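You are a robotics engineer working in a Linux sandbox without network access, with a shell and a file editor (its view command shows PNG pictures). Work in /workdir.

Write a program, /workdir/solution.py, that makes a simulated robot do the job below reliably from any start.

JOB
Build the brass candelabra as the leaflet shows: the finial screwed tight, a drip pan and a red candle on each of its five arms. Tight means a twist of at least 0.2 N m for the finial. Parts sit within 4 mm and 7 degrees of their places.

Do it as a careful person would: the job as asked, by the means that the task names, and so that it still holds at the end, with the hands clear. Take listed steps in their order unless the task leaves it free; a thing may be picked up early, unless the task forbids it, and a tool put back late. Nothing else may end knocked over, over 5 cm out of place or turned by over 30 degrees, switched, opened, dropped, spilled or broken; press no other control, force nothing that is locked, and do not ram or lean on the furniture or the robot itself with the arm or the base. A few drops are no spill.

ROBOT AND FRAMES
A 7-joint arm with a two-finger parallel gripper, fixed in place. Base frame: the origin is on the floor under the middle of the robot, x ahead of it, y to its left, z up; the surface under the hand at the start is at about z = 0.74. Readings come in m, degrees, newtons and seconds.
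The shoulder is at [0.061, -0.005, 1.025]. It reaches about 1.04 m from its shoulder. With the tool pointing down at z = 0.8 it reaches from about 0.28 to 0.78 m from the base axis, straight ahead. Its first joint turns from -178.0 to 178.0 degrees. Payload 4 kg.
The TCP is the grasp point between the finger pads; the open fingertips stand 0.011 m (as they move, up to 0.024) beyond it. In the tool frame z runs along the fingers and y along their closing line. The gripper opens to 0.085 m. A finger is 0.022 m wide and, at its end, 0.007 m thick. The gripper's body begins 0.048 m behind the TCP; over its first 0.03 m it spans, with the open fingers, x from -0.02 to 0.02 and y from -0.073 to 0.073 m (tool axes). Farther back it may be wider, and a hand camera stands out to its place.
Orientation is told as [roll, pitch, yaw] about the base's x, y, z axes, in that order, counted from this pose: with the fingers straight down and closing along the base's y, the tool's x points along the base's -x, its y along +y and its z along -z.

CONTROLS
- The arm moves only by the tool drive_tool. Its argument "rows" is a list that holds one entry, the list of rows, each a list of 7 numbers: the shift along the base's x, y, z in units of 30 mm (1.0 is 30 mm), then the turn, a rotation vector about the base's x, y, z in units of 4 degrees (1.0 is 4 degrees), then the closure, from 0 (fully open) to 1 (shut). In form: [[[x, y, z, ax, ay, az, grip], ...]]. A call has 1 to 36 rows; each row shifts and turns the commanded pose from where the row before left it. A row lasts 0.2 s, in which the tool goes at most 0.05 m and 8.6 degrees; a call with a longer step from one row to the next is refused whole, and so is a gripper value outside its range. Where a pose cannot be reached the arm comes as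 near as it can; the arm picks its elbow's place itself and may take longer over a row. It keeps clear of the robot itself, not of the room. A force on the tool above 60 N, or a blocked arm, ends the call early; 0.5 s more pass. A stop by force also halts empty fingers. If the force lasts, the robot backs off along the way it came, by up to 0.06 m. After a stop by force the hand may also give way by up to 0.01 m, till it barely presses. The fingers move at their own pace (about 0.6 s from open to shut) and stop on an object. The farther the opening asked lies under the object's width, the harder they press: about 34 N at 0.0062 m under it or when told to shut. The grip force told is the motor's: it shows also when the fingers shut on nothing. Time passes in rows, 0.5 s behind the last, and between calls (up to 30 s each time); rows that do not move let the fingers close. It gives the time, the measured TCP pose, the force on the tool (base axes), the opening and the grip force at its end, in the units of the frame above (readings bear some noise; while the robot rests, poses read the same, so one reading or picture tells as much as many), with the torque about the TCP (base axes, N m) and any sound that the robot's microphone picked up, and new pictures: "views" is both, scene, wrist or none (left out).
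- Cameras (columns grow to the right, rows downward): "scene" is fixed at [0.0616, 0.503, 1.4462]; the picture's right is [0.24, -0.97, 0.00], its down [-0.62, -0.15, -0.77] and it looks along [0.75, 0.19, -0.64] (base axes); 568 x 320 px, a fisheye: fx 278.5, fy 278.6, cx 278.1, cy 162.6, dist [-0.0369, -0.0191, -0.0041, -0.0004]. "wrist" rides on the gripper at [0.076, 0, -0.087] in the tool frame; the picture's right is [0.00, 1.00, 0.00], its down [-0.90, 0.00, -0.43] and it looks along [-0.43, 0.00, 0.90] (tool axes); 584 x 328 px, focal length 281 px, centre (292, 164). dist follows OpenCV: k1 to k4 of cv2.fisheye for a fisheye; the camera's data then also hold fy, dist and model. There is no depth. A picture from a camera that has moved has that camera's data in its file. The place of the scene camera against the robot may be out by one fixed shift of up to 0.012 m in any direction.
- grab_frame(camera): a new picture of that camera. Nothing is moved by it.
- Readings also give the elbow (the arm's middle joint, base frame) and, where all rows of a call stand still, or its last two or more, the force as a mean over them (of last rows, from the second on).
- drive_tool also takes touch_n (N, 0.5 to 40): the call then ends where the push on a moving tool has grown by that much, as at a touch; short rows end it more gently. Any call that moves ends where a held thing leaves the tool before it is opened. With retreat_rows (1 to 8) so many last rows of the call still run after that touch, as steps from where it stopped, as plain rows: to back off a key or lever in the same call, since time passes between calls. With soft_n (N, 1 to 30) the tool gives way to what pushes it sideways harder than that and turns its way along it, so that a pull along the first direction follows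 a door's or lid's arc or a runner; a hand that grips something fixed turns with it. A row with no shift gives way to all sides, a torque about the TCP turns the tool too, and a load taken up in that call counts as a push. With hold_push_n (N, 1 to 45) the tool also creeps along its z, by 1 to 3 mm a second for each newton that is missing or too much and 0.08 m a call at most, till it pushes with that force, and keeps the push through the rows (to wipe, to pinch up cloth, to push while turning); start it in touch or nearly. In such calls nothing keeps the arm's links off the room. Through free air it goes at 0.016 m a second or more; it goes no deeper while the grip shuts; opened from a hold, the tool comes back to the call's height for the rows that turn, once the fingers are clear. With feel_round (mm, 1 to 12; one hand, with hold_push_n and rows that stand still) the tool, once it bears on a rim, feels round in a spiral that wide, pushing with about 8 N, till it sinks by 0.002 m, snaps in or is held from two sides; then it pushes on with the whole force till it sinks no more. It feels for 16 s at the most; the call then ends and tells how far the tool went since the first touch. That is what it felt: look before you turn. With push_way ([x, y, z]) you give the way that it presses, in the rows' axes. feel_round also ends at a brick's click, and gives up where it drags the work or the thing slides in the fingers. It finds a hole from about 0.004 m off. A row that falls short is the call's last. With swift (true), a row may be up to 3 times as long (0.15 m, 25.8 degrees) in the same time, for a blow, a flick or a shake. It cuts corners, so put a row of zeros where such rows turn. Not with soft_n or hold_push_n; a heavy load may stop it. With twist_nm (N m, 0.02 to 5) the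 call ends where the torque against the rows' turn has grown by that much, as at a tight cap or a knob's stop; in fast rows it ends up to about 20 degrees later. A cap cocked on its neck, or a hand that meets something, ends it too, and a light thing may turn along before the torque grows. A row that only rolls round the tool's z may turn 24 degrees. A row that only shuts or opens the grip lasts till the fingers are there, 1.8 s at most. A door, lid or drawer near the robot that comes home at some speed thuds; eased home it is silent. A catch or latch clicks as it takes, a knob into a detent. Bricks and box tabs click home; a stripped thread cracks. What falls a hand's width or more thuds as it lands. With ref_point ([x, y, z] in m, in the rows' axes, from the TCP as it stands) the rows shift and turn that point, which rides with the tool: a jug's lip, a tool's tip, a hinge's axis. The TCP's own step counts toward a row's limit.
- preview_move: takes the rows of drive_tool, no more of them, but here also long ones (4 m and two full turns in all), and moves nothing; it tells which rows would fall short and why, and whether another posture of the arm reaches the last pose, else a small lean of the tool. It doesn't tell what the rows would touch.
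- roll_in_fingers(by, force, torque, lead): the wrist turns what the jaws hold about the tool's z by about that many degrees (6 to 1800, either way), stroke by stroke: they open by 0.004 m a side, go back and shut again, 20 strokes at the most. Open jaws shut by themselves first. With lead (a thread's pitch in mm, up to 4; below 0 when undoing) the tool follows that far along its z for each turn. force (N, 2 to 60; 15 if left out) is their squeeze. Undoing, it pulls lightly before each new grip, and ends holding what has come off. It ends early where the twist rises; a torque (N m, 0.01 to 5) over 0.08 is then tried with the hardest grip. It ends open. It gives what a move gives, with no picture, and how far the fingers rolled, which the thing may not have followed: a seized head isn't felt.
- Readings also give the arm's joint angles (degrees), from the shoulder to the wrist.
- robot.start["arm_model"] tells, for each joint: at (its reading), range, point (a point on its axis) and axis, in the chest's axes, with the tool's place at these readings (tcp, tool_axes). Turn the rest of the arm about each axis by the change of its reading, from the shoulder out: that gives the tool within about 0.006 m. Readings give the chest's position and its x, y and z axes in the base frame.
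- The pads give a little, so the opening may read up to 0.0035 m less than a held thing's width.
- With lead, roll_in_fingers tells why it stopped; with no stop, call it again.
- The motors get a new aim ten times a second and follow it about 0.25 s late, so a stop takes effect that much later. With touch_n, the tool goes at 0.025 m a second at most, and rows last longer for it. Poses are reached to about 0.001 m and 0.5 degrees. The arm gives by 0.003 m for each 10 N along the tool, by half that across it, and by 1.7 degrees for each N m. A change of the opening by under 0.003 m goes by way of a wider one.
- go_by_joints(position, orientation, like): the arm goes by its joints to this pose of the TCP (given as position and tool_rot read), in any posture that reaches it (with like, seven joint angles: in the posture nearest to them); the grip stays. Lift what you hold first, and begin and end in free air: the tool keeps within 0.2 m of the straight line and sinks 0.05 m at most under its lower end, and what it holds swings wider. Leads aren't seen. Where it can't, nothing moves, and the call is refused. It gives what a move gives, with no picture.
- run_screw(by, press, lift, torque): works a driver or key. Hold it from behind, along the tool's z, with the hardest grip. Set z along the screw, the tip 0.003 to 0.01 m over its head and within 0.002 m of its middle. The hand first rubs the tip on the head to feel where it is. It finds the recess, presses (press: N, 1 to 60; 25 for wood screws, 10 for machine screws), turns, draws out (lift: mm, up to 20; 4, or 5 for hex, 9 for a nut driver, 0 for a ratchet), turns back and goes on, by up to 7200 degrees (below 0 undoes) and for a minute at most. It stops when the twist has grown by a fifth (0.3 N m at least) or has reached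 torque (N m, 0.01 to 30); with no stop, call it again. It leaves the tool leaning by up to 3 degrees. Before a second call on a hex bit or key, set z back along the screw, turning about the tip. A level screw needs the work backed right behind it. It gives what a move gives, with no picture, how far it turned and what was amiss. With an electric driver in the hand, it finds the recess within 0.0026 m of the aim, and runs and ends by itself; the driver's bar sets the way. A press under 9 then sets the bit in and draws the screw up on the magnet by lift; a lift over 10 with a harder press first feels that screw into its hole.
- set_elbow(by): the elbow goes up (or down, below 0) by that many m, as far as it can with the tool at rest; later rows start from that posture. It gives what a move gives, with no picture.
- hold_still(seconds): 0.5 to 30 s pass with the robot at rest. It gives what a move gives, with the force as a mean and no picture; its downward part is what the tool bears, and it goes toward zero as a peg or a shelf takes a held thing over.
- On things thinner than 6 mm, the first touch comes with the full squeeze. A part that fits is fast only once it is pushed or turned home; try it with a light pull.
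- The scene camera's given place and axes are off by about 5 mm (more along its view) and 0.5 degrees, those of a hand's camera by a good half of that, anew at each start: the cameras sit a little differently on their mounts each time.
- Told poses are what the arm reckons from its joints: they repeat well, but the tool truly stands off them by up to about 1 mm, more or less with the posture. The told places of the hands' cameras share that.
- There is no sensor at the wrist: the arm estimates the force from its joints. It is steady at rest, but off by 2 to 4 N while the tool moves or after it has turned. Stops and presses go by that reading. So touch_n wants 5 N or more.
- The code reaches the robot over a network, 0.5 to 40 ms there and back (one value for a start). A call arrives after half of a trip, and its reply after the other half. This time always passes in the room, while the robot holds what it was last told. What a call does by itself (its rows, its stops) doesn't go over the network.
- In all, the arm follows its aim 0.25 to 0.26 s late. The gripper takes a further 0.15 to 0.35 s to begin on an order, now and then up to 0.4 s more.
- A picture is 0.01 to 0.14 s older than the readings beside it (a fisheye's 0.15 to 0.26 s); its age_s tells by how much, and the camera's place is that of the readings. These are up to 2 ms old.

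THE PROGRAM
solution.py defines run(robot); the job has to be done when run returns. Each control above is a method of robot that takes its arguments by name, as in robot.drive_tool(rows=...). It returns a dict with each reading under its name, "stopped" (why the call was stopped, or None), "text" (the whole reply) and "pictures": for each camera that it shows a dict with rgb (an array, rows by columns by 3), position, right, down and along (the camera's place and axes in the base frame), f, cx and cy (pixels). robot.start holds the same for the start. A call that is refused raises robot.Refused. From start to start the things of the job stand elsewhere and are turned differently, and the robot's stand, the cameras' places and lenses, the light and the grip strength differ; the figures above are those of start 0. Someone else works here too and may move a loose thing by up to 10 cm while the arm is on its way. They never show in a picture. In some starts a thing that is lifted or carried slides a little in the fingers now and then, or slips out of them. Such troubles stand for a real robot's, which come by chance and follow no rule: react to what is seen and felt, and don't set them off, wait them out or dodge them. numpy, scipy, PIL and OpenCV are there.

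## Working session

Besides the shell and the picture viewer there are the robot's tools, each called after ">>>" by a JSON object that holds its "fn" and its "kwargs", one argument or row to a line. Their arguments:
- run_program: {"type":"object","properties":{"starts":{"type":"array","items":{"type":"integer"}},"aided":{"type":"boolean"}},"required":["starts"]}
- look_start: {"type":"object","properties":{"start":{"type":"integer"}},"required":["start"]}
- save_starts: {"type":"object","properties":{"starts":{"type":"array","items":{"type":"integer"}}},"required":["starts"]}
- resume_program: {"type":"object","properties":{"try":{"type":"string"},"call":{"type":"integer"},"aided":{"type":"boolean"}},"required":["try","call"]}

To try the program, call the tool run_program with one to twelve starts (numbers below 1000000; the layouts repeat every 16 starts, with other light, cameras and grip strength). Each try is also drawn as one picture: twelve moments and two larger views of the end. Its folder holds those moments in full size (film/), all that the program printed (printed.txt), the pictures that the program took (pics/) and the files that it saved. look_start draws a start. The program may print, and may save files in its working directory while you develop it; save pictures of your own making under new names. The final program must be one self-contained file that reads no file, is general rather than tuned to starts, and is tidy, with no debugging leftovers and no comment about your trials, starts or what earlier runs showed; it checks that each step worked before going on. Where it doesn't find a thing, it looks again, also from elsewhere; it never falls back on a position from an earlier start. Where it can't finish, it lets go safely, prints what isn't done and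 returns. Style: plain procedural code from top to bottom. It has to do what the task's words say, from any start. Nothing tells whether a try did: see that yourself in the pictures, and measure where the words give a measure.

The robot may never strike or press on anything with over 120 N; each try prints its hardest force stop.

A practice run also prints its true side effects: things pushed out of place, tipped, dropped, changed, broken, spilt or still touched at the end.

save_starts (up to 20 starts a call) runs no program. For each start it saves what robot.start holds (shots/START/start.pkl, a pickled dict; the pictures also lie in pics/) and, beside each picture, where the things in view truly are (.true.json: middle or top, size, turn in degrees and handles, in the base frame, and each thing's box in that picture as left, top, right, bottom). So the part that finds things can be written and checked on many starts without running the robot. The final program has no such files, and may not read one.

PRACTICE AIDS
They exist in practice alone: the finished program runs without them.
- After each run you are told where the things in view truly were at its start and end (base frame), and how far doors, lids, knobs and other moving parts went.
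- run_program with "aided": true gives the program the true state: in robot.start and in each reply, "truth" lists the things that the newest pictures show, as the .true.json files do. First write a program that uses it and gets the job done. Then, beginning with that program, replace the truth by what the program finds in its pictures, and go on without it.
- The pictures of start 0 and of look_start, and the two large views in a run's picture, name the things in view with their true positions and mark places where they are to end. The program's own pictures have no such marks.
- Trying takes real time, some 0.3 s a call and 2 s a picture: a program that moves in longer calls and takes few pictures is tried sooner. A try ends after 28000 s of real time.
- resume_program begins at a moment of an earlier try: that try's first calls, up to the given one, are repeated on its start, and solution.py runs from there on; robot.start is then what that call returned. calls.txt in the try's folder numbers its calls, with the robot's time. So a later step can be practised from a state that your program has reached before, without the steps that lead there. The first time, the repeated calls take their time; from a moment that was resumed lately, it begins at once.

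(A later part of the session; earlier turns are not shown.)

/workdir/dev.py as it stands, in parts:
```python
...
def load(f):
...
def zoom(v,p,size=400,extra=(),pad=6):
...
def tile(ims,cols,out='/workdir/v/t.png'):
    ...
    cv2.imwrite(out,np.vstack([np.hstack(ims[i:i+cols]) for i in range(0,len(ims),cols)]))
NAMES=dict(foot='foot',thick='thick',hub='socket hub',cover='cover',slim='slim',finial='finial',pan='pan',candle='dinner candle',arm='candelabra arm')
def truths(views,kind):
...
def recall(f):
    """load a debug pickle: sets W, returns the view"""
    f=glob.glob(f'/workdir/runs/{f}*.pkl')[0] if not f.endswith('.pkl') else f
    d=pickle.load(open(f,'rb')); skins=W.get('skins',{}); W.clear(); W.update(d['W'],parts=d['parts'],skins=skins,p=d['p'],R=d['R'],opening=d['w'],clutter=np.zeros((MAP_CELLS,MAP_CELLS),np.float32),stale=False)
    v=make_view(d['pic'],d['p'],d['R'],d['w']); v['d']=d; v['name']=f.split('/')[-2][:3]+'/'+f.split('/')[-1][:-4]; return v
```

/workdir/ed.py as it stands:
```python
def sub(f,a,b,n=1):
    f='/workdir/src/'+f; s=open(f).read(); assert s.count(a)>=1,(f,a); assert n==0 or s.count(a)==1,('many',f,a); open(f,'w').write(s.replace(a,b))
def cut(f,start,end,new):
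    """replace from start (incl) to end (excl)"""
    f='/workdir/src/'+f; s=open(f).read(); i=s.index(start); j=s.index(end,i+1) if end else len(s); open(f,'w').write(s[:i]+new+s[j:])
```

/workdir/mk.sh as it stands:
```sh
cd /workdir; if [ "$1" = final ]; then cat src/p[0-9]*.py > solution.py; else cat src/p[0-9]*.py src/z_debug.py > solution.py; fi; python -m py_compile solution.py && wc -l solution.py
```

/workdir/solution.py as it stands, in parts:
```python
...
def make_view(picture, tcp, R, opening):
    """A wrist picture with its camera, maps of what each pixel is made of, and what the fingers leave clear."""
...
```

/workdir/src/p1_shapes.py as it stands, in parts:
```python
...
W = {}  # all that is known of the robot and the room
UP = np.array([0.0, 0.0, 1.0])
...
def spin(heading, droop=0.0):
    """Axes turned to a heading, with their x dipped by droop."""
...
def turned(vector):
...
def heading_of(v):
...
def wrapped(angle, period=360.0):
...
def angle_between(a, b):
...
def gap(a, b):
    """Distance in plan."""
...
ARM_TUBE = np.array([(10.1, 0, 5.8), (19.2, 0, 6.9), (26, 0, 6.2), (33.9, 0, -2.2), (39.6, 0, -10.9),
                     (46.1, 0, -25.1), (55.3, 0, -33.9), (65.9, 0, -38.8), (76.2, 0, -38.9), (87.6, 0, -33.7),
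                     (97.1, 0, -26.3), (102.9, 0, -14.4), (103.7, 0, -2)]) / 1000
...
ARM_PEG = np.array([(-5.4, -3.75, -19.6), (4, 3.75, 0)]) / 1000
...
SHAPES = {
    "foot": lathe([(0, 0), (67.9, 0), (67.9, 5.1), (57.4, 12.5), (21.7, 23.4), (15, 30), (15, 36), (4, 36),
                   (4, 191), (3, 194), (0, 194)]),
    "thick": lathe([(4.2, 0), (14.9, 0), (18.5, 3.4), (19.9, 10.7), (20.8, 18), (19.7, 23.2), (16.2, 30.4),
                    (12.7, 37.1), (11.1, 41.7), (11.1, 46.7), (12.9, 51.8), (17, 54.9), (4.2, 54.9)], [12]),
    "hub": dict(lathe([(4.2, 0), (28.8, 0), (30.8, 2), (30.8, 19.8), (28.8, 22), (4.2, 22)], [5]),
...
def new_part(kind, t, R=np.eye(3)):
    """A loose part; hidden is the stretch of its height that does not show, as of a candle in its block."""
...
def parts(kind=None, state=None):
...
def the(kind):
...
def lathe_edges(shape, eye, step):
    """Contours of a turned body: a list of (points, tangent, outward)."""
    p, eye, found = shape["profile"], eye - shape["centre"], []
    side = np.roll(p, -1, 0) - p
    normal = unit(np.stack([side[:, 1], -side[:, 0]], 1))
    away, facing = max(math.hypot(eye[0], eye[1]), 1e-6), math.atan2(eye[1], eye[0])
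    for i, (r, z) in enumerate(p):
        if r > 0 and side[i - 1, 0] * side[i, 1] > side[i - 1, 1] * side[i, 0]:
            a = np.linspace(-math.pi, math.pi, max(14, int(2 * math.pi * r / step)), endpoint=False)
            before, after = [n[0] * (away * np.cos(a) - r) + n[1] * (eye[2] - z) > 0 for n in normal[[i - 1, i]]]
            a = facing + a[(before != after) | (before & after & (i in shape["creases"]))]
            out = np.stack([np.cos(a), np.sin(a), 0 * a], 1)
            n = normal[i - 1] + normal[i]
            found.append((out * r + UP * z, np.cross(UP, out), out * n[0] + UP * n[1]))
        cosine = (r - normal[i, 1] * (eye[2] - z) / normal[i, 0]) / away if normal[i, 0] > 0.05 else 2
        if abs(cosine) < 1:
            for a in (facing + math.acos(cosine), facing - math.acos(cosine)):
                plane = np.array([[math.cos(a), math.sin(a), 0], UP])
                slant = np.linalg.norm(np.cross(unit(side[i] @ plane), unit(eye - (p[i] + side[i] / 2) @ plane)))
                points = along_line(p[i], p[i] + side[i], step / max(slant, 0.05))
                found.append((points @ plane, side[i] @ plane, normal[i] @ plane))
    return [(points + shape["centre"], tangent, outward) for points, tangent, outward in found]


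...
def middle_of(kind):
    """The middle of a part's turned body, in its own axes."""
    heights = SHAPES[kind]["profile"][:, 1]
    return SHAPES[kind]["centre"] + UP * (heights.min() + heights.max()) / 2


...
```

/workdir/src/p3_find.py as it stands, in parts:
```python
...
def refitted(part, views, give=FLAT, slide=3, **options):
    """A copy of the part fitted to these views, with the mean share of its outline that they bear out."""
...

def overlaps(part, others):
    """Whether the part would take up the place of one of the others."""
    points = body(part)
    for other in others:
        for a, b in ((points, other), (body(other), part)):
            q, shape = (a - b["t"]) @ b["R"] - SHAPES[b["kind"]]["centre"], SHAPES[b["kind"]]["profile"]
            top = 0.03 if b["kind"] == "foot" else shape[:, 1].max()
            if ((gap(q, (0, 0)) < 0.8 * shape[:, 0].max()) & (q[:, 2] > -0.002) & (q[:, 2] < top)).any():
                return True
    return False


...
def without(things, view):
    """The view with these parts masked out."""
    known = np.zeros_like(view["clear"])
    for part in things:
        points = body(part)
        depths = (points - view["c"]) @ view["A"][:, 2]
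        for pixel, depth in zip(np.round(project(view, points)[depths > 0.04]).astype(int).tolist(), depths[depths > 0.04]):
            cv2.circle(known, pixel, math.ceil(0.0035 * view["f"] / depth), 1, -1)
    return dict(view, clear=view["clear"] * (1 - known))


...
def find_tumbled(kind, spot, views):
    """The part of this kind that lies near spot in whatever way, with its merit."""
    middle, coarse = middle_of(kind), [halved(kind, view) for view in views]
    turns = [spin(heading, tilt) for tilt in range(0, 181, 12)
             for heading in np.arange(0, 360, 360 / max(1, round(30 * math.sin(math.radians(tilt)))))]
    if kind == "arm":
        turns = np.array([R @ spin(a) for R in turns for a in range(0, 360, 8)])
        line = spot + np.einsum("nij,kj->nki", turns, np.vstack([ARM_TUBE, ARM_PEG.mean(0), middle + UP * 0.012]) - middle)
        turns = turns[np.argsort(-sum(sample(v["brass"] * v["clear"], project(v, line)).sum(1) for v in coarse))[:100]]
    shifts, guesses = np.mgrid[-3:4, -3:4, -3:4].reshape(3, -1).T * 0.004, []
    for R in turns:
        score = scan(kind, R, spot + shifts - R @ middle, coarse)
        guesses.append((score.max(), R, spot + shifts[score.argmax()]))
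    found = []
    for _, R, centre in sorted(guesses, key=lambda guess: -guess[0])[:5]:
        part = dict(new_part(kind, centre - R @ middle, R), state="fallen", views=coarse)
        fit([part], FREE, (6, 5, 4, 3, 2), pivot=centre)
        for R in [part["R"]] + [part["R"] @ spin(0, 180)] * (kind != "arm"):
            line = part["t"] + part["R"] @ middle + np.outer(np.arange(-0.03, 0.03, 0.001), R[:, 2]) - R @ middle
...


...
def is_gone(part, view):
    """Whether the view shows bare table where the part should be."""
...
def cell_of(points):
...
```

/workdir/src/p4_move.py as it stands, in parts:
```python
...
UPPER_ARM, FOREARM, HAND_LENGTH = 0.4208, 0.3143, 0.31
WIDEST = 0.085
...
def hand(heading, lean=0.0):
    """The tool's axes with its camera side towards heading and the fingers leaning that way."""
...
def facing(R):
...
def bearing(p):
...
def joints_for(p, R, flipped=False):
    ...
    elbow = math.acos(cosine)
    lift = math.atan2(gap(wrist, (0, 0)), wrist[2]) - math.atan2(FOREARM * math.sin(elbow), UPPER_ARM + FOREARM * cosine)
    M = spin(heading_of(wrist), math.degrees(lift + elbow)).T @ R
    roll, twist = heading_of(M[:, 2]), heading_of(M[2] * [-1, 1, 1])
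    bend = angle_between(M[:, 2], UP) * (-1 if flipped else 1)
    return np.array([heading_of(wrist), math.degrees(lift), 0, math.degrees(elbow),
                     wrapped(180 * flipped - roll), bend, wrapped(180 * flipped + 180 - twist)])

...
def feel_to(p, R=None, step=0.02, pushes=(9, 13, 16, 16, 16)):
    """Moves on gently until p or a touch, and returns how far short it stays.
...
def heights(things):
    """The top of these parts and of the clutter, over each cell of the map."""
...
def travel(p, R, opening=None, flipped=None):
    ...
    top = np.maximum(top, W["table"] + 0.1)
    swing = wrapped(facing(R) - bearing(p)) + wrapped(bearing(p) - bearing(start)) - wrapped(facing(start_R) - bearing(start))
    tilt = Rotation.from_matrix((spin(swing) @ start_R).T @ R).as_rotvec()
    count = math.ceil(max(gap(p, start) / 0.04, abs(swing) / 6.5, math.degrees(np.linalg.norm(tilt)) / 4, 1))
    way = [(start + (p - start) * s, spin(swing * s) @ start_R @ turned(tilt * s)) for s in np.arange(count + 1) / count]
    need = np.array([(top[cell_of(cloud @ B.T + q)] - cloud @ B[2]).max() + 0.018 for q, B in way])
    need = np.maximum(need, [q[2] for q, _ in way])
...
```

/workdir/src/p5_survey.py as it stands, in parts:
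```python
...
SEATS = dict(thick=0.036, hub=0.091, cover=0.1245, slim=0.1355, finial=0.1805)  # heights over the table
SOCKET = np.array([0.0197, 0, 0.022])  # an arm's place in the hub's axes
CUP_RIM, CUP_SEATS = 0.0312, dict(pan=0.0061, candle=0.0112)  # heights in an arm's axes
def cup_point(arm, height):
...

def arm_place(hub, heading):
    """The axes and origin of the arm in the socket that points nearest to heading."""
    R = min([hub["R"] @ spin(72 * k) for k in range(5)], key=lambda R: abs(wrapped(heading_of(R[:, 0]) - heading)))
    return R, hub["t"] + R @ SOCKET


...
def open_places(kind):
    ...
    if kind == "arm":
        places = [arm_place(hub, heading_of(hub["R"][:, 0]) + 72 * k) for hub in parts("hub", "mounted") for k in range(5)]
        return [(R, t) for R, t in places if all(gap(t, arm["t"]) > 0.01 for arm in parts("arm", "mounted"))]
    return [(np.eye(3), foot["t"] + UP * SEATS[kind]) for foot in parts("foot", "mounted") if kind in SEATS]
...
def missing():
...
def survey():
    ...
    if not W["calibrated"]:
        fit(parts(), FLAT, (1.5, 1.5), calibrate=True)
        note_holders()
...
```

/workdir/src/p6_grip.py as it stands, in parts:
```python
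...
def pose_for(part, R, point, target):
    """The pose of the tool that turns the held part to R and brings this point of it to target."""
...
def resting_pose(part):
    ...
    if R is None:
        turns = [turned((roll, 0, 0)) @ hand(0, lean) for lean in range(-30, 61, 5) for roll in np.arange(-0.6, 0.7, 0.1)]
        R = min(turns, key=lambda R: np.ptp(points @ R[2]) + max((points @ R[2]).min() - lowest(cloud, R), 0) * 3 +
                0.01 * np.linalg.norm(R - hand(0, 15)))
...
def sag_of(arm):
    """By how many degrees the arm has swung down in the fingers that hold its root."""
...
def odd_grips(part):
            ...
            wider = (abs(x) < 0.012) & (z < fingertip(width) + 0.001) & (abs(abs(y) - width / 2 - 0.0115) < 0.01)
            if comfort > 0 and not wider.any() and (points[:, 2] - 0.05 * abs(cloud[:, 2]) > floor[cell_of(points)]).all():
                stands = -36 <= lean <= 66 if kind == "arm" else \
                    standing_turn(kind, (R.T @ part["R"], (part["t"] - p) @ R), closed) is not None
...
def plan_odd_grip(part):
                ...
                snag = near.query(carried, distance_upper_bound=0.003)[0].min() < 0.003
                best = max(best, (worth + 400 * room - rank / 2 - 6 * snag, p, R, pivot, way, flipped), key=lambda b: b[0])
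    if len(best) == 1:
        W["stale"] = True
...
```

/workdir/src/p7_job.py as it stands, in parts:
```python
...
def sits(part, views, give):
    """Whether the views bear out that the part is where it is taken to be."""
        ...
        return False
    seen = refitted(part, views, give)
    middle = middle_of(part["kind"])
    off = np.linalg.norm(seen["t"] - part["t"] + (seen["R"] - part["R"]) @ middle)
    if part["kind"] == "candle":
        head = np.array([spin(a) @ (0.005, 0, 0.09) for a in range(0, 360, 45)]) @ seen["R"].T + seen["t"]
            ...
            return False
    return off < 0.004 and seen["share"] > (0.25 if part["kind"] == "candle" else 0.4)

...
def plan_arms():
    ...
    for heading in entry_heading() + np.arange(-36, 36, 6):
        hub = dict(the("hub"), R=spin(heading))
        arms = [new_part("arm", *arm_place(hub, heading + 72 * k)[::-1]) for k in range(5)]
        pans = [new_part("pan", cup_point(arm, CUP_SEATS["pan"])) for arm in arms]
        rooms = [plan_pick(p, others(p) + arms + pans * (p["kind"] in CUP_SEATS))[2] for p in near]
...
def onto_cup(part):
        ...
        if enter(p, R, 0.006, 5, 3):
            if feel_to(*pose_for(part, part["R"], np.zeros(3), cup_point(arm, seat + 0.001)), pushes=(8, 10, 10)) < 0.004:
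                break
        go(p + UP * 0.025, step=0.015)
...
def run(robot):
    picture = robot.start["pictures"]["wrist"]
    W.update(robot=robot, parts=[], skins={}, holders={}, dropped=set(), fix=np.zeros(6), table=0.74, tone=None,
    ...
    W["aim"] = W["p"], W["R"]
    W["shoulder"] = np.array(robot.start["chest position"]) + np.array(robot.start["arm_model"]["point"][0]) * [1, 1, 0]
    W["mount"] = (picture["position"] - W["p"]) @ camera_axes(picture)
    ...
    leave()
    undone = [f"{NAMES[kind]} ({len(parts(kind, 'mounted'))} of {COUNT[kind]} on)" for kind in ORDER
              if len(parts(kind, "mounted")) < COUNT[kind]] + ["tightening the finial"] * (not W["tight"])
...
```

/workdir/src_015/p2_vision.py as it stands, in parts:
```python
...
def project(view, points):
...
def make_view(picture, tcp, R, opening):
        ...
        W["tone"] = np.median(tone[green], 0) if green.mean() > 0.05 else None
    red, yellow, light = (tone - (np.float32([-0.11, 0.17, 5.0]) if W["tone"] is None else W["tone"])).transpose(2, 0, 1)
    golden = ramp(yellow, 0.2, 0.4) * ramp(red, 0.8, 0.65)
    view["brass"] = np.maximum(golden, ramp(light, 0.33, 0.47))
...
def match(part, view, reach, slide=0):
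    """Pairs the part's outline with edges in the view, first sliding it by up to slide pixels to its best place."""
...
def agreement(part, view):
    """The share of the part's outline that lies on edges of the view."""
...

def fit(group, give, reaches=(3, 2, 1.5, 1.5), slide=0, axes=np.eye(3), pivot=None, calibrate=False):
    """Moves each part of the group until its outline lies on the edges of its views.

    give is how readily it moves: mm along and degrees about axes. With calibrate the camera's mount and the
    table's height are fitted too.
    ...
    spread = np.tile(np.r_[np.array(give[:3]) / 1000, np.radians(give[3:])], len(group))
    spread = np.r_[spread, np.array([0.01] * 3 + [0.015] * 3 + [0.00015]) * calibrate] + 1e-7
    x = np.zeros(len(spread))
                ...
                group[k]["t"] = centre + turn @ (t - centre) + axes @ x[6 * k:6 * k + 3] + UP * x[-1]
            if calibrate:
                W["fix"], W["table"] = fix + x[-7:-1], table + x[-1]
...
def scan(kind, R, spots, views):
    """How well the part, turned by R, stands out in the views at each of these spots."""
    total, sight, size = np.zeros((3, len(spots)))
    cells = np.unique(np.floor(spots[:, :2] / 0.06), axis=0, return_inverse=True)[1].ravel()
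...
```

```bash
cd /workdir; python - <<'E'
from ed import *
sub('p7_job.py','''    seen = refitted(part, views, give)
    middle = middle_of(part["kind"])
    off = np.linalg.norm(seen["t"] - part["t"] + (seen["R"] - part["R"]) @ middle)
''','''    seen = refitted(part, views, give, 5)
    near = np.linalg.norm(seen["t"] - part["t"]) < 0.004 and angle_between(seen["R"][:, 2], part["R"][:, 2]) < 7
''')
sub('p7_job.py','return off < 0.004 and seen','return near and seen')
E
ls runs/013_start1/ | head -100 | tr '\n' ' '
cat > t16.py <<'E'
from dev import *
import collections
out=collections.defaultdict(list)
for f in sorted(glob.glob('runs/013_start*/*_verify.pkl')):
    v=recall(f)
    m=[p for p in parts(state='mounted') if 'hold' in p]
    p=min(m,key=lambda p:np.linalg.norm((p['t']-W['p'])[:2])+ (0 if ('stack' in f or 'screw' in f) and False else 0) - 0.05*p['t'][2])
    give=(3,3,0,2,2,0) if p['kind'] in CUP_SEATS else (3,3,0,0,0,0)
    if p['kind']=='arm': continue
    if p['kind'] in CUP_SEATS:
        arm=min(parts('arm','mounted'),key=lambda a:gap(cup_point(a,0),p['t'])); p.update(R=arm['R'],t=cup_point(arm,CUP_SEATS[p['kind']]))
    else: p.update(R=spin(heading_of(p['R'][:,0])),t=the('foot')['t']+UP*SEATS[p['kind']])
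    s=refitted(p,[v],give,5)
    ok=sits(p,[v],give)
    out[p['kind']].append((s['share'],1000*np.linalg.norm(s['t']-p['t']),angle_between(s['R'][:,2],p['R'][:,2]),ok))
    if not ok: print(f,p['kind'],out[p['kind']][-1],match(p,v,1.5)['sight'])
for k,x in out.items():
    x=np.array(x,float); print(k,len(x),'share min',np.sort(x[:,0])[:4],'off max',np.sort(x[:,1])[-4:],'tilt',np.sort(x[:,2])[-3:],'ok',x[:,3].sum())
E
python t16.py; python t14.py | grep -c True;  python t14.py | grep False
```

```text
001_mount_next_survey.pkl 002_mount_next_survey.pkl 003_mount_next_survey.pkl 004_mount_next_survey.pkl 005_mount_next_survey.pkl 006_mount_next_survey.pkl 007_mount_next_survey.pkl 008_pick_confirm.pkl 009_stack_show.pkl 010_stack_verify.pkl 011_pick_confirm.pkl 012_stack_show.pkl 013_stack_verify.pkl 014_pick_confirm.pkl 015_put_down_confirm.pkl 016_pick_confirm.pkl 017_put_down_confirm.pkl 018_pick_arm_confirm.pkl 019_plug_in_show.pkl 020_mount_next_plug_in.pkl 021_pick_arm_confirm.pkl 022_plug_in_show.pkl 023_mount_next_plug_in.pkl 024_pick_arm_confirm.pkl 025_plug_in_show.pkl 026_mount_next_plug_in.pkl 027_pick_arm_confirm.pkl 028_plug_in_show.pkl 029_mount_next_plug_in.pkl 030_pick_arm_confirm.pkl 031_plug_in_show.pkl 032_mount_next_plug_in.pkl 033_pick_confirm.pkl 034_stack_show.pkl 035_stack_verify.pkl 036_pick_confirm.pkl 037_stack_show.pkl 038_stack_verify.pkl 039_pick_confirm.pkl 040_screw_on_show.pkl 041_screw_on_verify.pkl 042_mount_next_study_cups.pkl 043_mount_next_study_cups.pkl 044_mount_next_study_cups.pkl 045_pick_confirm.pkl 046_onto_cup_show.pkl 047_onto_cup_verify.pkl 048_pick_confirm.pkl 049_onto_cup_show.pkl 050_onto_cup_verify.pkl 051_pick_confirm.pkl 052_onto_cup_show.pkl 053_onto_cup_verify.pkl 054_pick_confirm.pkl 055_onto_cup_show.pkl 056_onto_cup_verify.pkl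 057_pick_confirm.pkl 058_onto_cup_show.pkl 059_onto_cup_verify.pkl 060_pick_confirm.pkl 061_onto_cup_show.pkl 062_onto_cup_verify.pkl 063_pick_confirm.pkl 064_onto_cup_show.pkl 065_onto_cup_verify.pkl 066_pick_confirm.pkl 067_onto_cup_show.pkl 068_onto_cup_verify.pkl 069_pick_confirm.pkl 070_onto_cup_show.pkl 071_onto_cup_verify.pkl 072_pick_confirm.pkl 073_onto_cup_show.pkl 074_onto_cup_verify.pkl calls.txt film film.png log.txt pics printed.txt solution.py runs/013_start2/013_stack_verify.pkl hub (np.float64(0.3992932862190813), np.float64(1.122550271273452), 0.00011459665254114654, np.False_) 1.0
runs/013_start5/013_stack_verify.pkl hub (np.float64(0.3745583038869258), np.float64(1.0434260460560563), 0.00011459665254114654, np.False_) 1.0
runs/013_start5/033_stack_verify.pkl hub (np.float64(0.22727272727272727), np.float64(3.708630916073666), 0.00011459665254114654, np.False_) 1.0
thick 12 share min [0.53 0.62 0.63 0.69] off max [0.48 0.54 0.58 0.6 ] tilt [0. 0. 0.] ok 12.0
hub 13 share min [0.23 0.37 0.4  0.48] off max [0.64 1.04 1.12 3.71] tilt [0. 0. 0.] ok 10.0
cover 8 share min [0.56 0.56 0.61 0.71] off max [0.31 0.32 0.33 0.4 ] tilt [0. 0. 0.] ok 8.0
slim 7 share min [0.68 0.73 0.74 0.76] off max [0.33 0.4  0.42 0.6 ] tilt [0. 0. 0.] ok 7.0
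finial 7 share min [0.6  0.61 0.64 0.66] off max [0.97 1.13 1.23 1.74] tilt [0. 0. 0.] ok 7.0
pan 42 share min [0.51 0.56 0.56 0.56] off max [0.92 1.06 1.13 2.08] tilt [4.07 4.15 4.94] ok 42.0
candle 28 share min [0.38 0.59 0.62 0.63] off max [1.64 1.73 1.75 2.53] tilt [1.18 1.27 1.6 ] ok 28.0
51
```

```bash
cd /workdir; cat > t17.py <<'E'
from dev import *
ims=[]
for f in ['013_start2/013','013_start5/013','013_start1/013','013_start4/013']:
    v=recall(f); p=the('hub'); p.update(R=spin(heading_of(p['R'][:,0])),t=the('foot')['t']+UP*SEATS['hub'])
    s=refitted(p,[v],(3,3,0,0,0,0),5); print(s['share'],s['t']-p['t'],[ (t['centre'],t['tilt']) for t in v['d']['truth'] if 'socket hub' in t['name']],p['t'])
    ims.append(zoom(v,s,400,pad=30))
tile(ims,4)
E
python t17.py
```

```text
0.3992932862190813 [ 0.  0. -0.] [([0.343, 0.552, 0.842], 0)] [0.34 0.55 0.83]
0.3745583038869258 [ 0.  0. -0.] [([0.323, 0.572, 0.842], 0)] [0.32 0.57 0.83]
0.5777777777777777 [0. 0. 0.] [([0.326, 0.555, 0.842], 0)] [0.33 0.55 0.83]
0.5777777777777777 [0. 0. 0.] [([0.322, 0.572, 0.842], 0)] [0.32 0.57 0.83]
```

View /workdir/v/t.png

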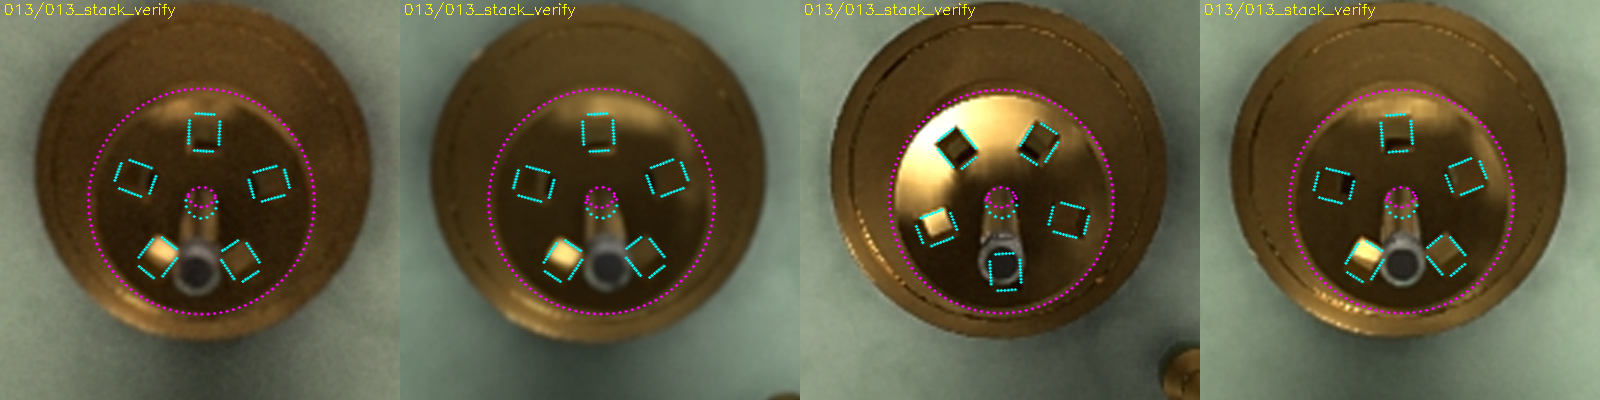

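```bash
cd /workdir; python - <<'E'
from ed import *
sub('p7_job.py','return near and seen["share"] > (0.25 if part["kind"] == "candle" else 0.4)','return near and seen["share"] > 0.3')
import pickle,glob
for s in sorted(glob.glob('shots/*/start.pkl'),key=lambda s:int(s.split('/')[1])):
    d=pickle.load(open(s,'rb')); print(s.split('/')[1],round(d['pictures']['wrist']['f'],2),d['position'],end=' | ')
E
sed -i 's/^NAMES=dict/TN=dict/; s/NAMES\[kind\]/TN[kind]/' dev.py
cat > src/z_debug.py <<'E'

# ---- development wrappers
import pickle, time, functools, traceback, os
np.set_printoptions(precision=1, suppress=True, linewidth=200)
LOG = open('log.txt', 'w'); D = dict(n=0, depth=0, t0=time.time(), stack=[], picks={}, drop=None)
TN = dict(foot='foot', thick='thick', hub='socket hub', cover='cover', slim='slim', finial='finial', pan='pan', candle='dinner candle', arm='candelabra arm')
CENTRE = dict(foot=(0,0,.097), thick=(0,0,.0275), hub=(0,0,.011), cover=(0,0,.0055), slim=(0,0,.0225), finial=(0,0,.021), pan=(0,0,.0053), candle=(0,0,.055), arm=(.0575,0,-.006))
def log(*a):
    print(f"{W['reply']['time_s']:6.1f}" if 'reply' in W else '', ' ' * D['depth'], *a, file=LOG, flush=True)
def vs_truth(p):
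    c = p['t'] + p['R'] @ CENTRE[p['kind']]
    T = [t for t in D.get('truth') or [] if TN[p['kind']] in t['name']]
    if not T: return 'no truth'
    t = min(T, key=lambda t: np.linalg.norm(c - t['centre']))
    return f"err {(c - t['centre']) * 1000} tilt {angle_between(p['R'][:, 2], UP):.1f}/{t['tilt']} yaw {heading_of(p['R'][:, 0]):.1f}/{t['yaw']}"
def brief(x):
    if isinstance(x, dict): return x.get('kind', 'view')
    if isinstance(x, np.ndarray): return str(x * 1000) if x.ndim == 1 else f'h{facing(x):.0f}/l{angle_between(x[:, 2], -UP):.0f}' if x.shape == (3, 3) else 'cloud'
    if isinstance(x, (list, tuple)): return '[' + ','.join(brief(y) for y in x[:6]) + ']'
    return f'{x:.4g}' if isinstance(x, float) else str(x)
def traced(name, after=None, enter=True):
    f = globals()[name]
    def g(*a, **k):
        if enter: log('>', name, *[brief(x) for x in a])
        D['depth'] += 1; D['stack'].append(name)
        try: r = f(*a, **k)
        except Trouble as e:
            if not getattr(e, 'told', 0): log('!!', name, e, 'w', W['opening'])
            e.told = 1; raise
        finally: D['depth'] -= 1; D['stack'].pop()
        if after: log('<', name, after(r, *a))
        return r
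    globals()[name] = g
_note = note
def note(r):
    if r is not W.get('reply'):
        D['calls'] = D.get('calls', 0) + 1
        extra = [l for l in r['text'].split('\n') if any(w in l for w in ('heard', 'stopped', 'went since', 'rolled', 'short'))]
        W['reply'] = r
        if extra: log('   #', D['calls'] - 1, ' | '.join(extra)[:200], 'F', r['force'], 'w', r['grip_width'])
    return _note(r)
_look = look
def look():
    v = _look(); D['n'] += 1; D['truth'] = W['reply'].get('truth'); name = f"{D['n']:03d}_{'_'.join(D['stack'][-2:])}"
    slim = lambda p: {k: x for k, x in p.items() if k != 'views'}
    keep = {k: x for k, x in W.items() if k not in ('robot', 'parts', 'skins', 'reply', 'clutter', 'bare', 'p', 'R', 'opening')}
    import zlib
    pickle.dump(dict(pic=W['reply']['pictures']['wrist'], p=W['p'], R=W['R'], w=W['opening'], truth=D['truth'], parts=[slim(p) for p in parts()], W=keep, call=D['calls'] - 1,
                     maps=zlib.compress(pickle.dumps((W['clutter'], W['bare'])))), open(name + '.pkl', 'wb'))
    log('look', name, 'call', D['calls'] - 1, 'q', np.array(W['reply']['joint angles']).round().astype(int)); return v
err = lambda p: f"miss {(W['p'] - p) * 1000} F {W['reply']['force']}"
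for n in ('pick', 'pick_arm', 'put_down', 'stack', 'screw_on', 'plug_in', 'onto_cup', 'clear_sweep', 'regain', 'flip_wrist', 'level_arm', 'pick_oddly', 'turn_hub',
          'plug_in_by_cup', 'fetch_fallen_arm', 'look_round', 'leave'): traced(n)
traced('survey', lambda r: f"fix {W['fix'][:3] * 1000} {np.degrees(W['fix'][3:]) * 10} table {W['table']:.4f} missing {missing()} fallen {brief(parts(state='fallen'))}")
traced('study_candelabra', lambda r: ' '.join(f"{a.get('share', 0):.2f} {vs_truth(a)};" for a in parts('arm', 'mounted')))
traced('check_work', lambda r: r)
traced('plan_arms', lambda r: f"{W['final heading']:.0f} {brief(r)}", False)
traced('travel', None); traced('show', None, False)
traced('inspect', lambda r, *a: f"{r} " + (f"{W['parts'][-1]['kind']} {W['parts'][-1]['state']} {W['parts'][-1]['t'] * 1000} {vs_truth(W['parts'][-1])}" if r else ''))
traced('find_tumbled', lambda r, *a: f"{r['kind']} merit {r['merit']:.2f} {vs_truth(r)}", False)
traced('plan_odd_grip', lambda r, *a: brief(r), False)
traced('plan_socket', lambda r, *a: brief(r), False)
traced('free_place', lambda r, *a: brief(r), False)
traced('confirm', lambda r, p, *a: f"{p['share']:.2f} {vs_truth(p)}", False)
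traced('close_on', lambda r, p, q, *a: f"w {W['opening']} {err(q)}", False)
traced('study_hold', lambda r, p, v: f"{p['share']:.2f} {vs_truth(p)} hold {p['hold'][1] * 1000} w {W['opening']}" + (f" sag {sag_of(p):.0f}" if p['kind'] == 'arm' else ''), False)
traced('find_rod', lambda r, v: f"{the('foot')['t'] * 1000} {agreement(the('foot'), v[0]):.2f} {vs_truth(the('foot'))}", False)
traced('find_hub', lambda r, v: f"{the('hub')['share']:.2f} off rod {(the('hub')['t'] - the('foot')['t']) * 1000} {vs_truth(the('hub'))}", False)
traced('find_cup', lambda r, a, v: f"{a['share']:.2f} cup {cup_point(a, CUP_RIM) * 1000} {vs_truth(a)}", False)
traced('see_peg', lambda r, a, h: f"depth {r[2] * 1000:.1f} share {a['share']:.2f} {vs_truth(a)}", False)
traced('sits', lambda r, p, vs, give: f"{r} {p['kind']} {[round(agreement(p, v), 2) for v in vs]} {vs_truth(p)}", False)
traced('verify', None, False)
traced('roll', lambda r, *a: f"{r[:60]} z {W['p'][2] * 1000:.1f}", False)
traced('enter', lambda r, p, *a: f"{r} {err(p)}", False)
traced('settle', lambda r, p, *a: err(p), False)
traced('feel_to', lambda r, p, *a: err(p), False)
_watch = watch
def watch(view):
    gone = [(p['kind'], p['t']) for p in parts() if p['state'] in ('loose', 'fallen') and is_gone(p, view)]
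    if gone: log('GONE', gone)
    _watch(view)
# staged drops, to practise the recovery: (kind, which pick of that kind, rows after the grip)
STAGED = {}
#STAGED#
_close_on = close_on
def close_on(part, *a):
    _close_on(part, *a)
    D['picks'][part['kind']] = n = D['picks'].get(part['kind'], 0) + 1
    D['drop'] = next((rows for kind, k, rows in D['plan'] if kind == part['kind'] and k == n), None)
_drive = drive
def drive(poses, **options):
    if D['drop'] is not None and parts(state='held'):
        if len(poses) < D['drop']:
            D['drop'] -= len(poses)
        else:
            k, D['drop'] = D['drop'], None
            _drive(poses[:max(k, 1)], **options); log('STAGED DROP', W['p'] * 1000)
            W['robot'].drive_tool(rows=[[[0] * 6 + [max(0, 1 - (W['opening'] + 0.012) / WIDEST)]] * 3 + [[0] * 6 + [1]] * 4]); D['calls'] += 1
            note(W['robot'].hold_still(seconds=0.5))
    return _drive(poses, **options)
_run = run
def run(robot):
    D['plan'] = STAGED.get(round(robot.start['pictures']['wrist']['f'], 2), [])
    log('cwd', os.getcwd(), D['plan'])
    try: _run(robot)
    except Exception:
        log(traceback.format_exc()); print(traceback.format_exc()[-700:])
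    log('end; real', round(time.time() - D['t0']), 'cpu', round(time.process_time()))
    print('mounted', len(parts(state='mounted')), 'tight', W['tight'], 'time', W['reply']['time_s'])
E
grep -n "'close_on\|> pick \|> stack\|close_on" runs/013_start6/log.txt | head; grep -B8 -A3 slipped runs/013_start6/log.txt | head -40 | cut -c1-200
```

```text
0 281.4 [0.4475, 0.2473, 0.9838] | 1 281.4 [0.4475, 0.308, 1.0418] | 2 281.4 [0.4364, 0.1445, 1.0381] | 3 281.4 [0.4643, 0.2818, 1.0099] | 4 281.4 [0.4167, 0.1941, 1.0914] | 5 281.4 [0.1189, 0.4247, 1.0361] | 6 281.4 [-0.0389, 0.3742, 1.0656] | 7 281.4 [0.4379, 0.1404, 1.0071] | 8 281.4 [0.4884, 0.2387, 1.0686] | 9 281.4 [0.4689, 0.2071, 1.0192] | 10 281.4 [0.2787, 0.366, 1.0675] | 11 281.4 [0.2893, 0.3256, 1.0901] | 12 281.4 [0.2466, 0.3848, 1.0678] | 13 281.4 [0.1846, 0.4208, 0.9839] | 14 281.4 [0.5233, 0.1639, 1.0013] | 15 281.4 [0.4454, 0.3109, 0.9895] | 25:  71.5   > pick thick
30:  81.6    < close_on w 0.0417 miss [-0.1  0.3  0. ] F [1.1, 0.0, -0.3]
31:  82.7   > stack thick
43: 102.5   > pick hub
48: 112.8    < close_on w 0.0621 miss [-0.3  0.3 -0.2] F [-0.2, 0.0, -0.1]
49: 113.9   > stack hub
63: 126.5   > stack hub
77: 146.4   > pick finial
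82: 162.8    < close_on w 0.0267 miss [ 0.1 -0.3 -0.3] F [-0.6, -0.7, -0.5]
88: 173.1   > pick slim
 316.0    > travel [164.9 658.3 897.5] h52/l46 0.034 True
 321.4     look 029_pick_arm_confirm call 181 q [ 90  41  -6  98 -94 -32  66]
 321.4    < confirm 0.82 err [-1.  -0.5  0. ] tilt 3.8/4 yaw 51.9/52.0
 323.9     < feel_to miss [ 0.2 -0.1 -0.6] F [0.2, 0.5, 1.0]
 325.5    < close_on w 0.012 miss [ 0.3 -0.2 -0.3] F [0.6, 0.3, 1.2]
 328.1   > plug_in arm
 328.1     > travel [180.3 477.2 994.1] h49/l50
 328.8         # 187 stopped in row 1: the held thing left the tool; the commanded pose is now the measured one F [-0.5, -0.1, 1.2] w 0.0
 328.8      !! travel the arm slipped out of the fingers w 0.0
 328.8     !! show the arm slipped out of the fingers w 0.0
 328.8    !! plug_in the arm slipped out of the fingers w 0.0
 328.8   !! mount_next the arm slipped out of the fingers w 0.0
 328.8  > mount_next arm
 328.8   > survey
 328.8    > travel [ 392.1  345.9 1060.6] h40/l40 0.085 False
```

```bash
cd /workdir; python - <<'E'
from ed import *
sub('z_debug.py','''#STAGED#
''','''STAGED.update({(0.4475, 0.2473): [('thick', 1, 8), ('arm', 2, 12), ('pan', 2, 10)],
               (0.4475, 0.308): [('hub', 1, 6), ('finial', 1, 8), ('candle', 2, 10)],
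               (0.4167, 0.1941): [('cover', 1, 10), ('slim', 1, 6), ('arm', 1, 9)],
               (0.1189, 0.4247): [('arm', 3, 16), ('candle', 1, 5), ('pan', 4, 14)],
               (0.5233, 0.1639): [('arm', 5, 20), ('slim', 1, 12), ('candle', 5, 14)],
               (0.4454, 0.3109): [('finial', 1, 4), ('thick', 1, 14), ('arm', 4, 10), ('pan', 1, 4)]})
''')
sub('z_debug.py',"round(robot.start['pictures']['wrist']['f'], 2)","tuple(robot.start['position'][:2])")
E
python - <<'E'
import re
s=open('/workdir/dev.py').read()
s=s.replace("""    v=make_view(d['pic'],d['p'],d['R'],d['w']); v['d']=d; v['name']=f.split('/')[-2]""","""    if 'maps' in d:
        import zlib; W['clutter'],W['bare']=pickle.loads(zlib.decompress(d['maps']))
    v=make_view(d['pic'],d['p'],d['R'],d['w']); v['d']=d; v['name']=f.split('/')[-2]""")
open('/workdir/dev.py','w').write(s)
E
sh mk.sh; python -m pyflakes solution.py 2>&1 | head
```

```text
2087 solution.py
python3.13: No module named pyflakes
```

```bash
cd /workdir; cat > lint.py <<'E'
import ast,builtins,dis,sys,glob,types,re
src=''.join(open(f).read() for f in sorted(glob.glob('src/p[0-9]*.py')))
g={}; code=compile(src,'p','exec'); exec(code,g)
used=set()
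def walk(c):
    for i in dis.get_instructions(c):
        if i.opname in('LOAD_GLOBAL','LOAD_NAME'):
            used.add(i.argval)
            if i.argval not in g and not hasattr(builtins,i.argval): print('undefined',i.argval,c.co_name)
    for k in c.co_consts:
        if isinstance(k,types.CodeType): walk(k)
walk(code)
print('unused',[k for k in g if k not in used and not k.startswith('__')])
tree=ast.parse(src); sig={n.name:n.args for n in tree.body if isinstance(n,ast.FunctionDef)}
for n in ast.walk(tree):
    if isinstance(n,ast.Call) and isinstance(n.func,ast.Name) and n.func.id in sig and not any(isinstance(a,ast.Starred) for a in n.args):
        a=sig[n.func.id]; names=[x.arg for x in a.args]; given=len(n.args)+sum(k.arg in names for k in n.keywords)
        if len(n.args)>len(names) or given<len(names)-len(a.defaults): print('args',n.func.id,n.lineno)
for f in tree.body:
    if isinstance(f,ast.FunctionDef):
        st={x.id for x in ast.walk(f) if isinstance(x,ast.Name) and isinstance(x.ctx,ast.Store)}|{a.arg for a in f.args.args}
        ld={x.id for x in ast.walk(f) if isinstance(x,ast.Name) and isinstance(x.ctx,ast.Load)}
        if st-ld-{'_'}: print('unused local',f.name,st-ld-{'_'})
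        calls={x.func.id for x in ast.walk(f) if isinstance(x,ast.Call) and isinstance(x.func,ast.Name)}
        if calls&st: print('shadowed call',f.name,calls&st)
        if st&set(sig): print('shadow',f.name,st&set(sig))
keys=set(re.findall(r'W\["([a-z_ ]+)"\]',src)); print(sorted(keys))
print('long',[i+1 for i,l in enumerate(src.split('\n')) if len(l)>120], len(src.split('\n')))
E
python lint.py
```

```text
unused ['run']
shadow lathe_edges {'facing'}
shadow middle_of {'heights'}
shadow fit {'calibrate'}
unused local scan {'size'}
shadow overlaps {'others'}
shadow joints_for {'roll'}
shadow resting_pose {'roll'}
['aim', 'bare', 'calibrated', 'closure', 'clutter', 'dropped', 'final heading', 'fix', 'flipped', 'holders', 'lens', 'mount', 'opening', 'p', 'parts', 'reply', 'robot', 'shoulder', 'sight', 'skins', 'stale', 'table', 'tight', 'tone']
long [279, 549, 595, 707, 868, 871, 955, 1374, 1450, 1477, 1847] 1974
```

```bash
cd /workdir; python - <<'E'
from ed import *
sub('p1_shapes.py','away, facing = max(','away, nearest = max(')
sub('p1_shapes.py','a = facing + a[','a = nearest + a[')
sub('p1_shapes.py','(facing + math.acos(cosine), facing - math.acos(cosine))','(nearest + math.acos(cosine), nearest - math.acos(cosine))')
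sub('p1_shapes.py','''    heights = SHAPES[kind]["profile"][:, 1]
    return SHAPES[kind]["centre"] + UP * (heights.min() + heights.max()) / 2''','''    z = SHAPES[kind]["profile"][:, 1]
    return SHAPES[kind]["centre"] + UP * (z.min() + z.max()) / 2''')
sub('p2_vision.py','pivot=None, calibrate=False','pivot=None, camera=False')
sub('p2_vision.py','With calibrate the camera\'s mount','With camera, the camera\'s mount')
sub('p2_vision.py','* calibrate] +','* camera] +')
sub('p2_vision.py','if calibrate:','if camera:')
sub('p3_find.py','calibrate=True','camera=True',0)
sub('p5_survey.py','calibrate=True','camera=True',0)
sub('p2_vision.py','total, sight, size = np.zeros((3, len(spots)))','total, sight = np.zeros((2, len(spots)))')
sub('p3_find.py','def overlaps(part, others):','def overlaps(part, things):')
sub('p3_find.py','would take up the place of one of the others','would take up the place of one of these things')
sub('p3_find.py','for other in others:','for other in things:')
sub('p4_move.py','roll, twist = heading_of','swivel, twist = heading_of')
sub('p4_move.py','180 * flipped - roll','180 * flipped - swivel')
sub('p6_grip.py','''        turns = [turned((roll, 0, 0)) @ hand(0, lean) for lean in range(-30, 61, 5) for roll in np.arange(-0.6, 0.7, 0.1)]
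''','''        turns = [turned((a, 0, 0)) @ hand(0, lean) for lean in range(-30, 61, 5) for a in np.arange(-0.6, 0.7, 0.1)]
''')
sub('p2_vision.py','''    red, yellow, light = (tone - (np.float32([-0.11, 0.17, 5.0]) if W["tone"] is None else W["tone"])).transpose(2, 0, 1)
''','''    table_tone = np.float32([-0.11, 0.17, 5.0]) if W["tone"] is None else W["tone"]
    red, yellow, light = (tone - table_tone).transpose(2, 0, 1)
''')
sub('p3_find.py','''        for pixel, depth in zip(np.round(project(view, points)[depths > 0.04]).astype(int).tolist(), depths[depths > 0.04]):
''','''        pixels = np.round(project(view, points[depths > 0.04])).astype(int).tolist()
        for pixel, depth in zip(pixels, depths[depths > 0.04]):
''')
sub('p3_find.py','''        line = spot + np.einsum("nij,kj->nki", turns, np.vstack([ARM_TUBE, ARM_PEG.mean(0), middle + UP * 0.012]) - middle)
''','''        core = np.vstack([ARM_TUBE, ARM_PEG.mean(0), middle + UP * 0.012])
        line = spot + np.einsum("nij,kj->nki", turns, core - middle)
''')
sub('p4_move.py','''    lift = math.atan2(gap(wrist, (0, 0)), wrist[2]) - math.atan2(FOREARM * math.sin(elbow), UPPER_ARM + FOREARM * cosine)
''','''    lift = math.atan2(gap(wrist, (0, 0)), wrist[2])
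    lift -= math.atan2(FOREARM * math.sin(elbow), UPPER_ARM + FOREARM * cosine)
''')
sub('p4_move.py','''    swing = wrapped(facing(R) - bearing(p)) + wrapped(bearing(p) - bearing(start)) - wrapped(facing(start_R) - bearing(start))
''','''    swing = wrapped(facing(R) - bearing(p)) - wrapped(facing(start_R) - bearing(start))
    swing += wrapped(bearing(p) - bearing(start))
''')
sub('p4_move.py','''    way = [(start + (p - start) * s, spin(swing * s) @ start_R @ turned(tilt * s)) for s in np.arange(count + 1) / count]
''','''    steps = np.linspace(0, 1, count + 1)
    way = [(start + (p - start) * s, spin(swing * s) @ start_R @ turned(tilt * s)) for s in steps]
''')
sub('p5_survey.py','''        places = [arm_place(hub, heading_of(hub["R"][:, 0]) + 72 * k) for hub in parts("hub", "mounted") for k in range(5)]
''','''        places = [arm_place(hub, heading) for hub in parts("hub", "mounted") for heading in range(0, 360, 72)]
''')
sub('p6_grip.py','''                best = max(best, (worth + 400 * room - rank / 2 - 6 * snag, p, R, pivot, way, flipped), key=lambda b: b[0])
''','''                grip = worth + 400 * room - rank / 2 - 6 * snag, p, R, pivot, way, flipped
                best = grip if grip[0] > best[0] else best
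''')
E
python lint.py; grep -n "calibrate=" t*.py | head -3; sh mk.sh; awk 'length>120{print FILENAME": "FNR}' src/p*.py
```

```text
unused ['run']
['aim', 'bare', 'calibrated', 'closure', 'clutter', 'dropped', 'final heading', 'fix', 'flipped', 'holders', 'lens', 'mount', 'opening', 'p', 'parts', 'reply', 'robot', 'shoulder', 'sight', 'skins', 'stale', 'table', 'tight', 'tone']
long [1456, 1854] 1981
t3.py:13:    fit(anchors,FLAT,(2,),8,calibrate=True)
t3.py:14:    fit(anchors,FLAT,(2,2,1.5),3,calibrate=True)
t5.py:10:    fit(parts(),FLAT,(1.5,1.5),calibrate=True)
2094 solution.py
src/p6_grip.py: 298
src/p7_job.py: 354
```

```bash
cd /workdir; python - <<'E'
from ed import *
sub('p5_survey.py','''        places = [arm_place(hub, heading) for hub in parts("hub", "mounted") for heading in range(0, 360, 72)]
''','''        places = [place for hub in parts("hub", "mounted") for place in sockets(hub)]
''')
sub('p5_survey.py','''def arm_place(hub, heading):
    """The axes and origin of the arm in the socket that points nearest to heading."""
    R = min([hub["R"] @ spin(72 * k) for k in range(5)], key=lambda R: abs(wrapped(heading_of(R[:, 0]) - heading)))
    return R, hub["t"] + R @ SOCKET
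''','''def sockets(hub):
    """The axes and origins of arms in the hub's sockets."""
    return [(R, hub["t"] + R @ SOCKET) for R in [hub["R"] @ spin(72 * k) for k in range(5)]]


def arm_place(hub, heading):
    return min(sockets(hub), key=lambda socket: abs(wrapped(heading_of(socket[0][:, 0]) - heading)))
''')
sub('p5_survey.py','places = [place for hub in parts("hub", "mounted") for place in sockets(hub)]','places = [socket for hub in parts("hub", "mounted") for socket in sockets(hub)]')
sub('p7_job.py','''        hub = dict(the("hub"), R=spin(heading))
        arms = [new_part("arm", *arm_place(hub, heading + 72 * k)[::-1]) for k in range(5)]
''','''        arms = [new_part("arm", t, R) for R, t in sockets(dict(the("hub"), R=spin(heading)))]
''')
sub('p7_job.py','''            if feel_to(*pose_for(part, part["R"], np.zeros(3), cup_point(arm, seat + 0.001)), pushes=(8, 10, 10)) < 0.004:
''','''            home = pose_for(part, part["R"], np.zeros(3), cup_point(arm, seat + 0.001))
            if feel_to(*home, pushes=(8, 10, 10)) < 0.004:
''')
sub('p6_grip.py','''            if comfort > 0 and not wider.any() and (points[:, 2] - 0.05 * abs(cloud[:, 2]) > floor[cell_of(points)]).all():
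''','''            above = (points[:, 2] - 0.05 * abs(cloud[:, 2]) > floor[cell_of(points)]).all()
            if comfort > 0 and above and not wider.any():
''')
E
python lint.py; sh mk.sh
```

```text
unused ['run']
['aim', 'bare', 'calibrated', 'closure', 'clutter', 'dropped', 'final heading', 'fix', 'flipped', 'holders', 'lens', 'mount', 'opening', 'p', 'parts', 'reply', 'robot', 'shoulder', 'sight', 'skins', 'stale', 'table', 'tight', 'tone']
long [] 1985
2098 solution.py
```

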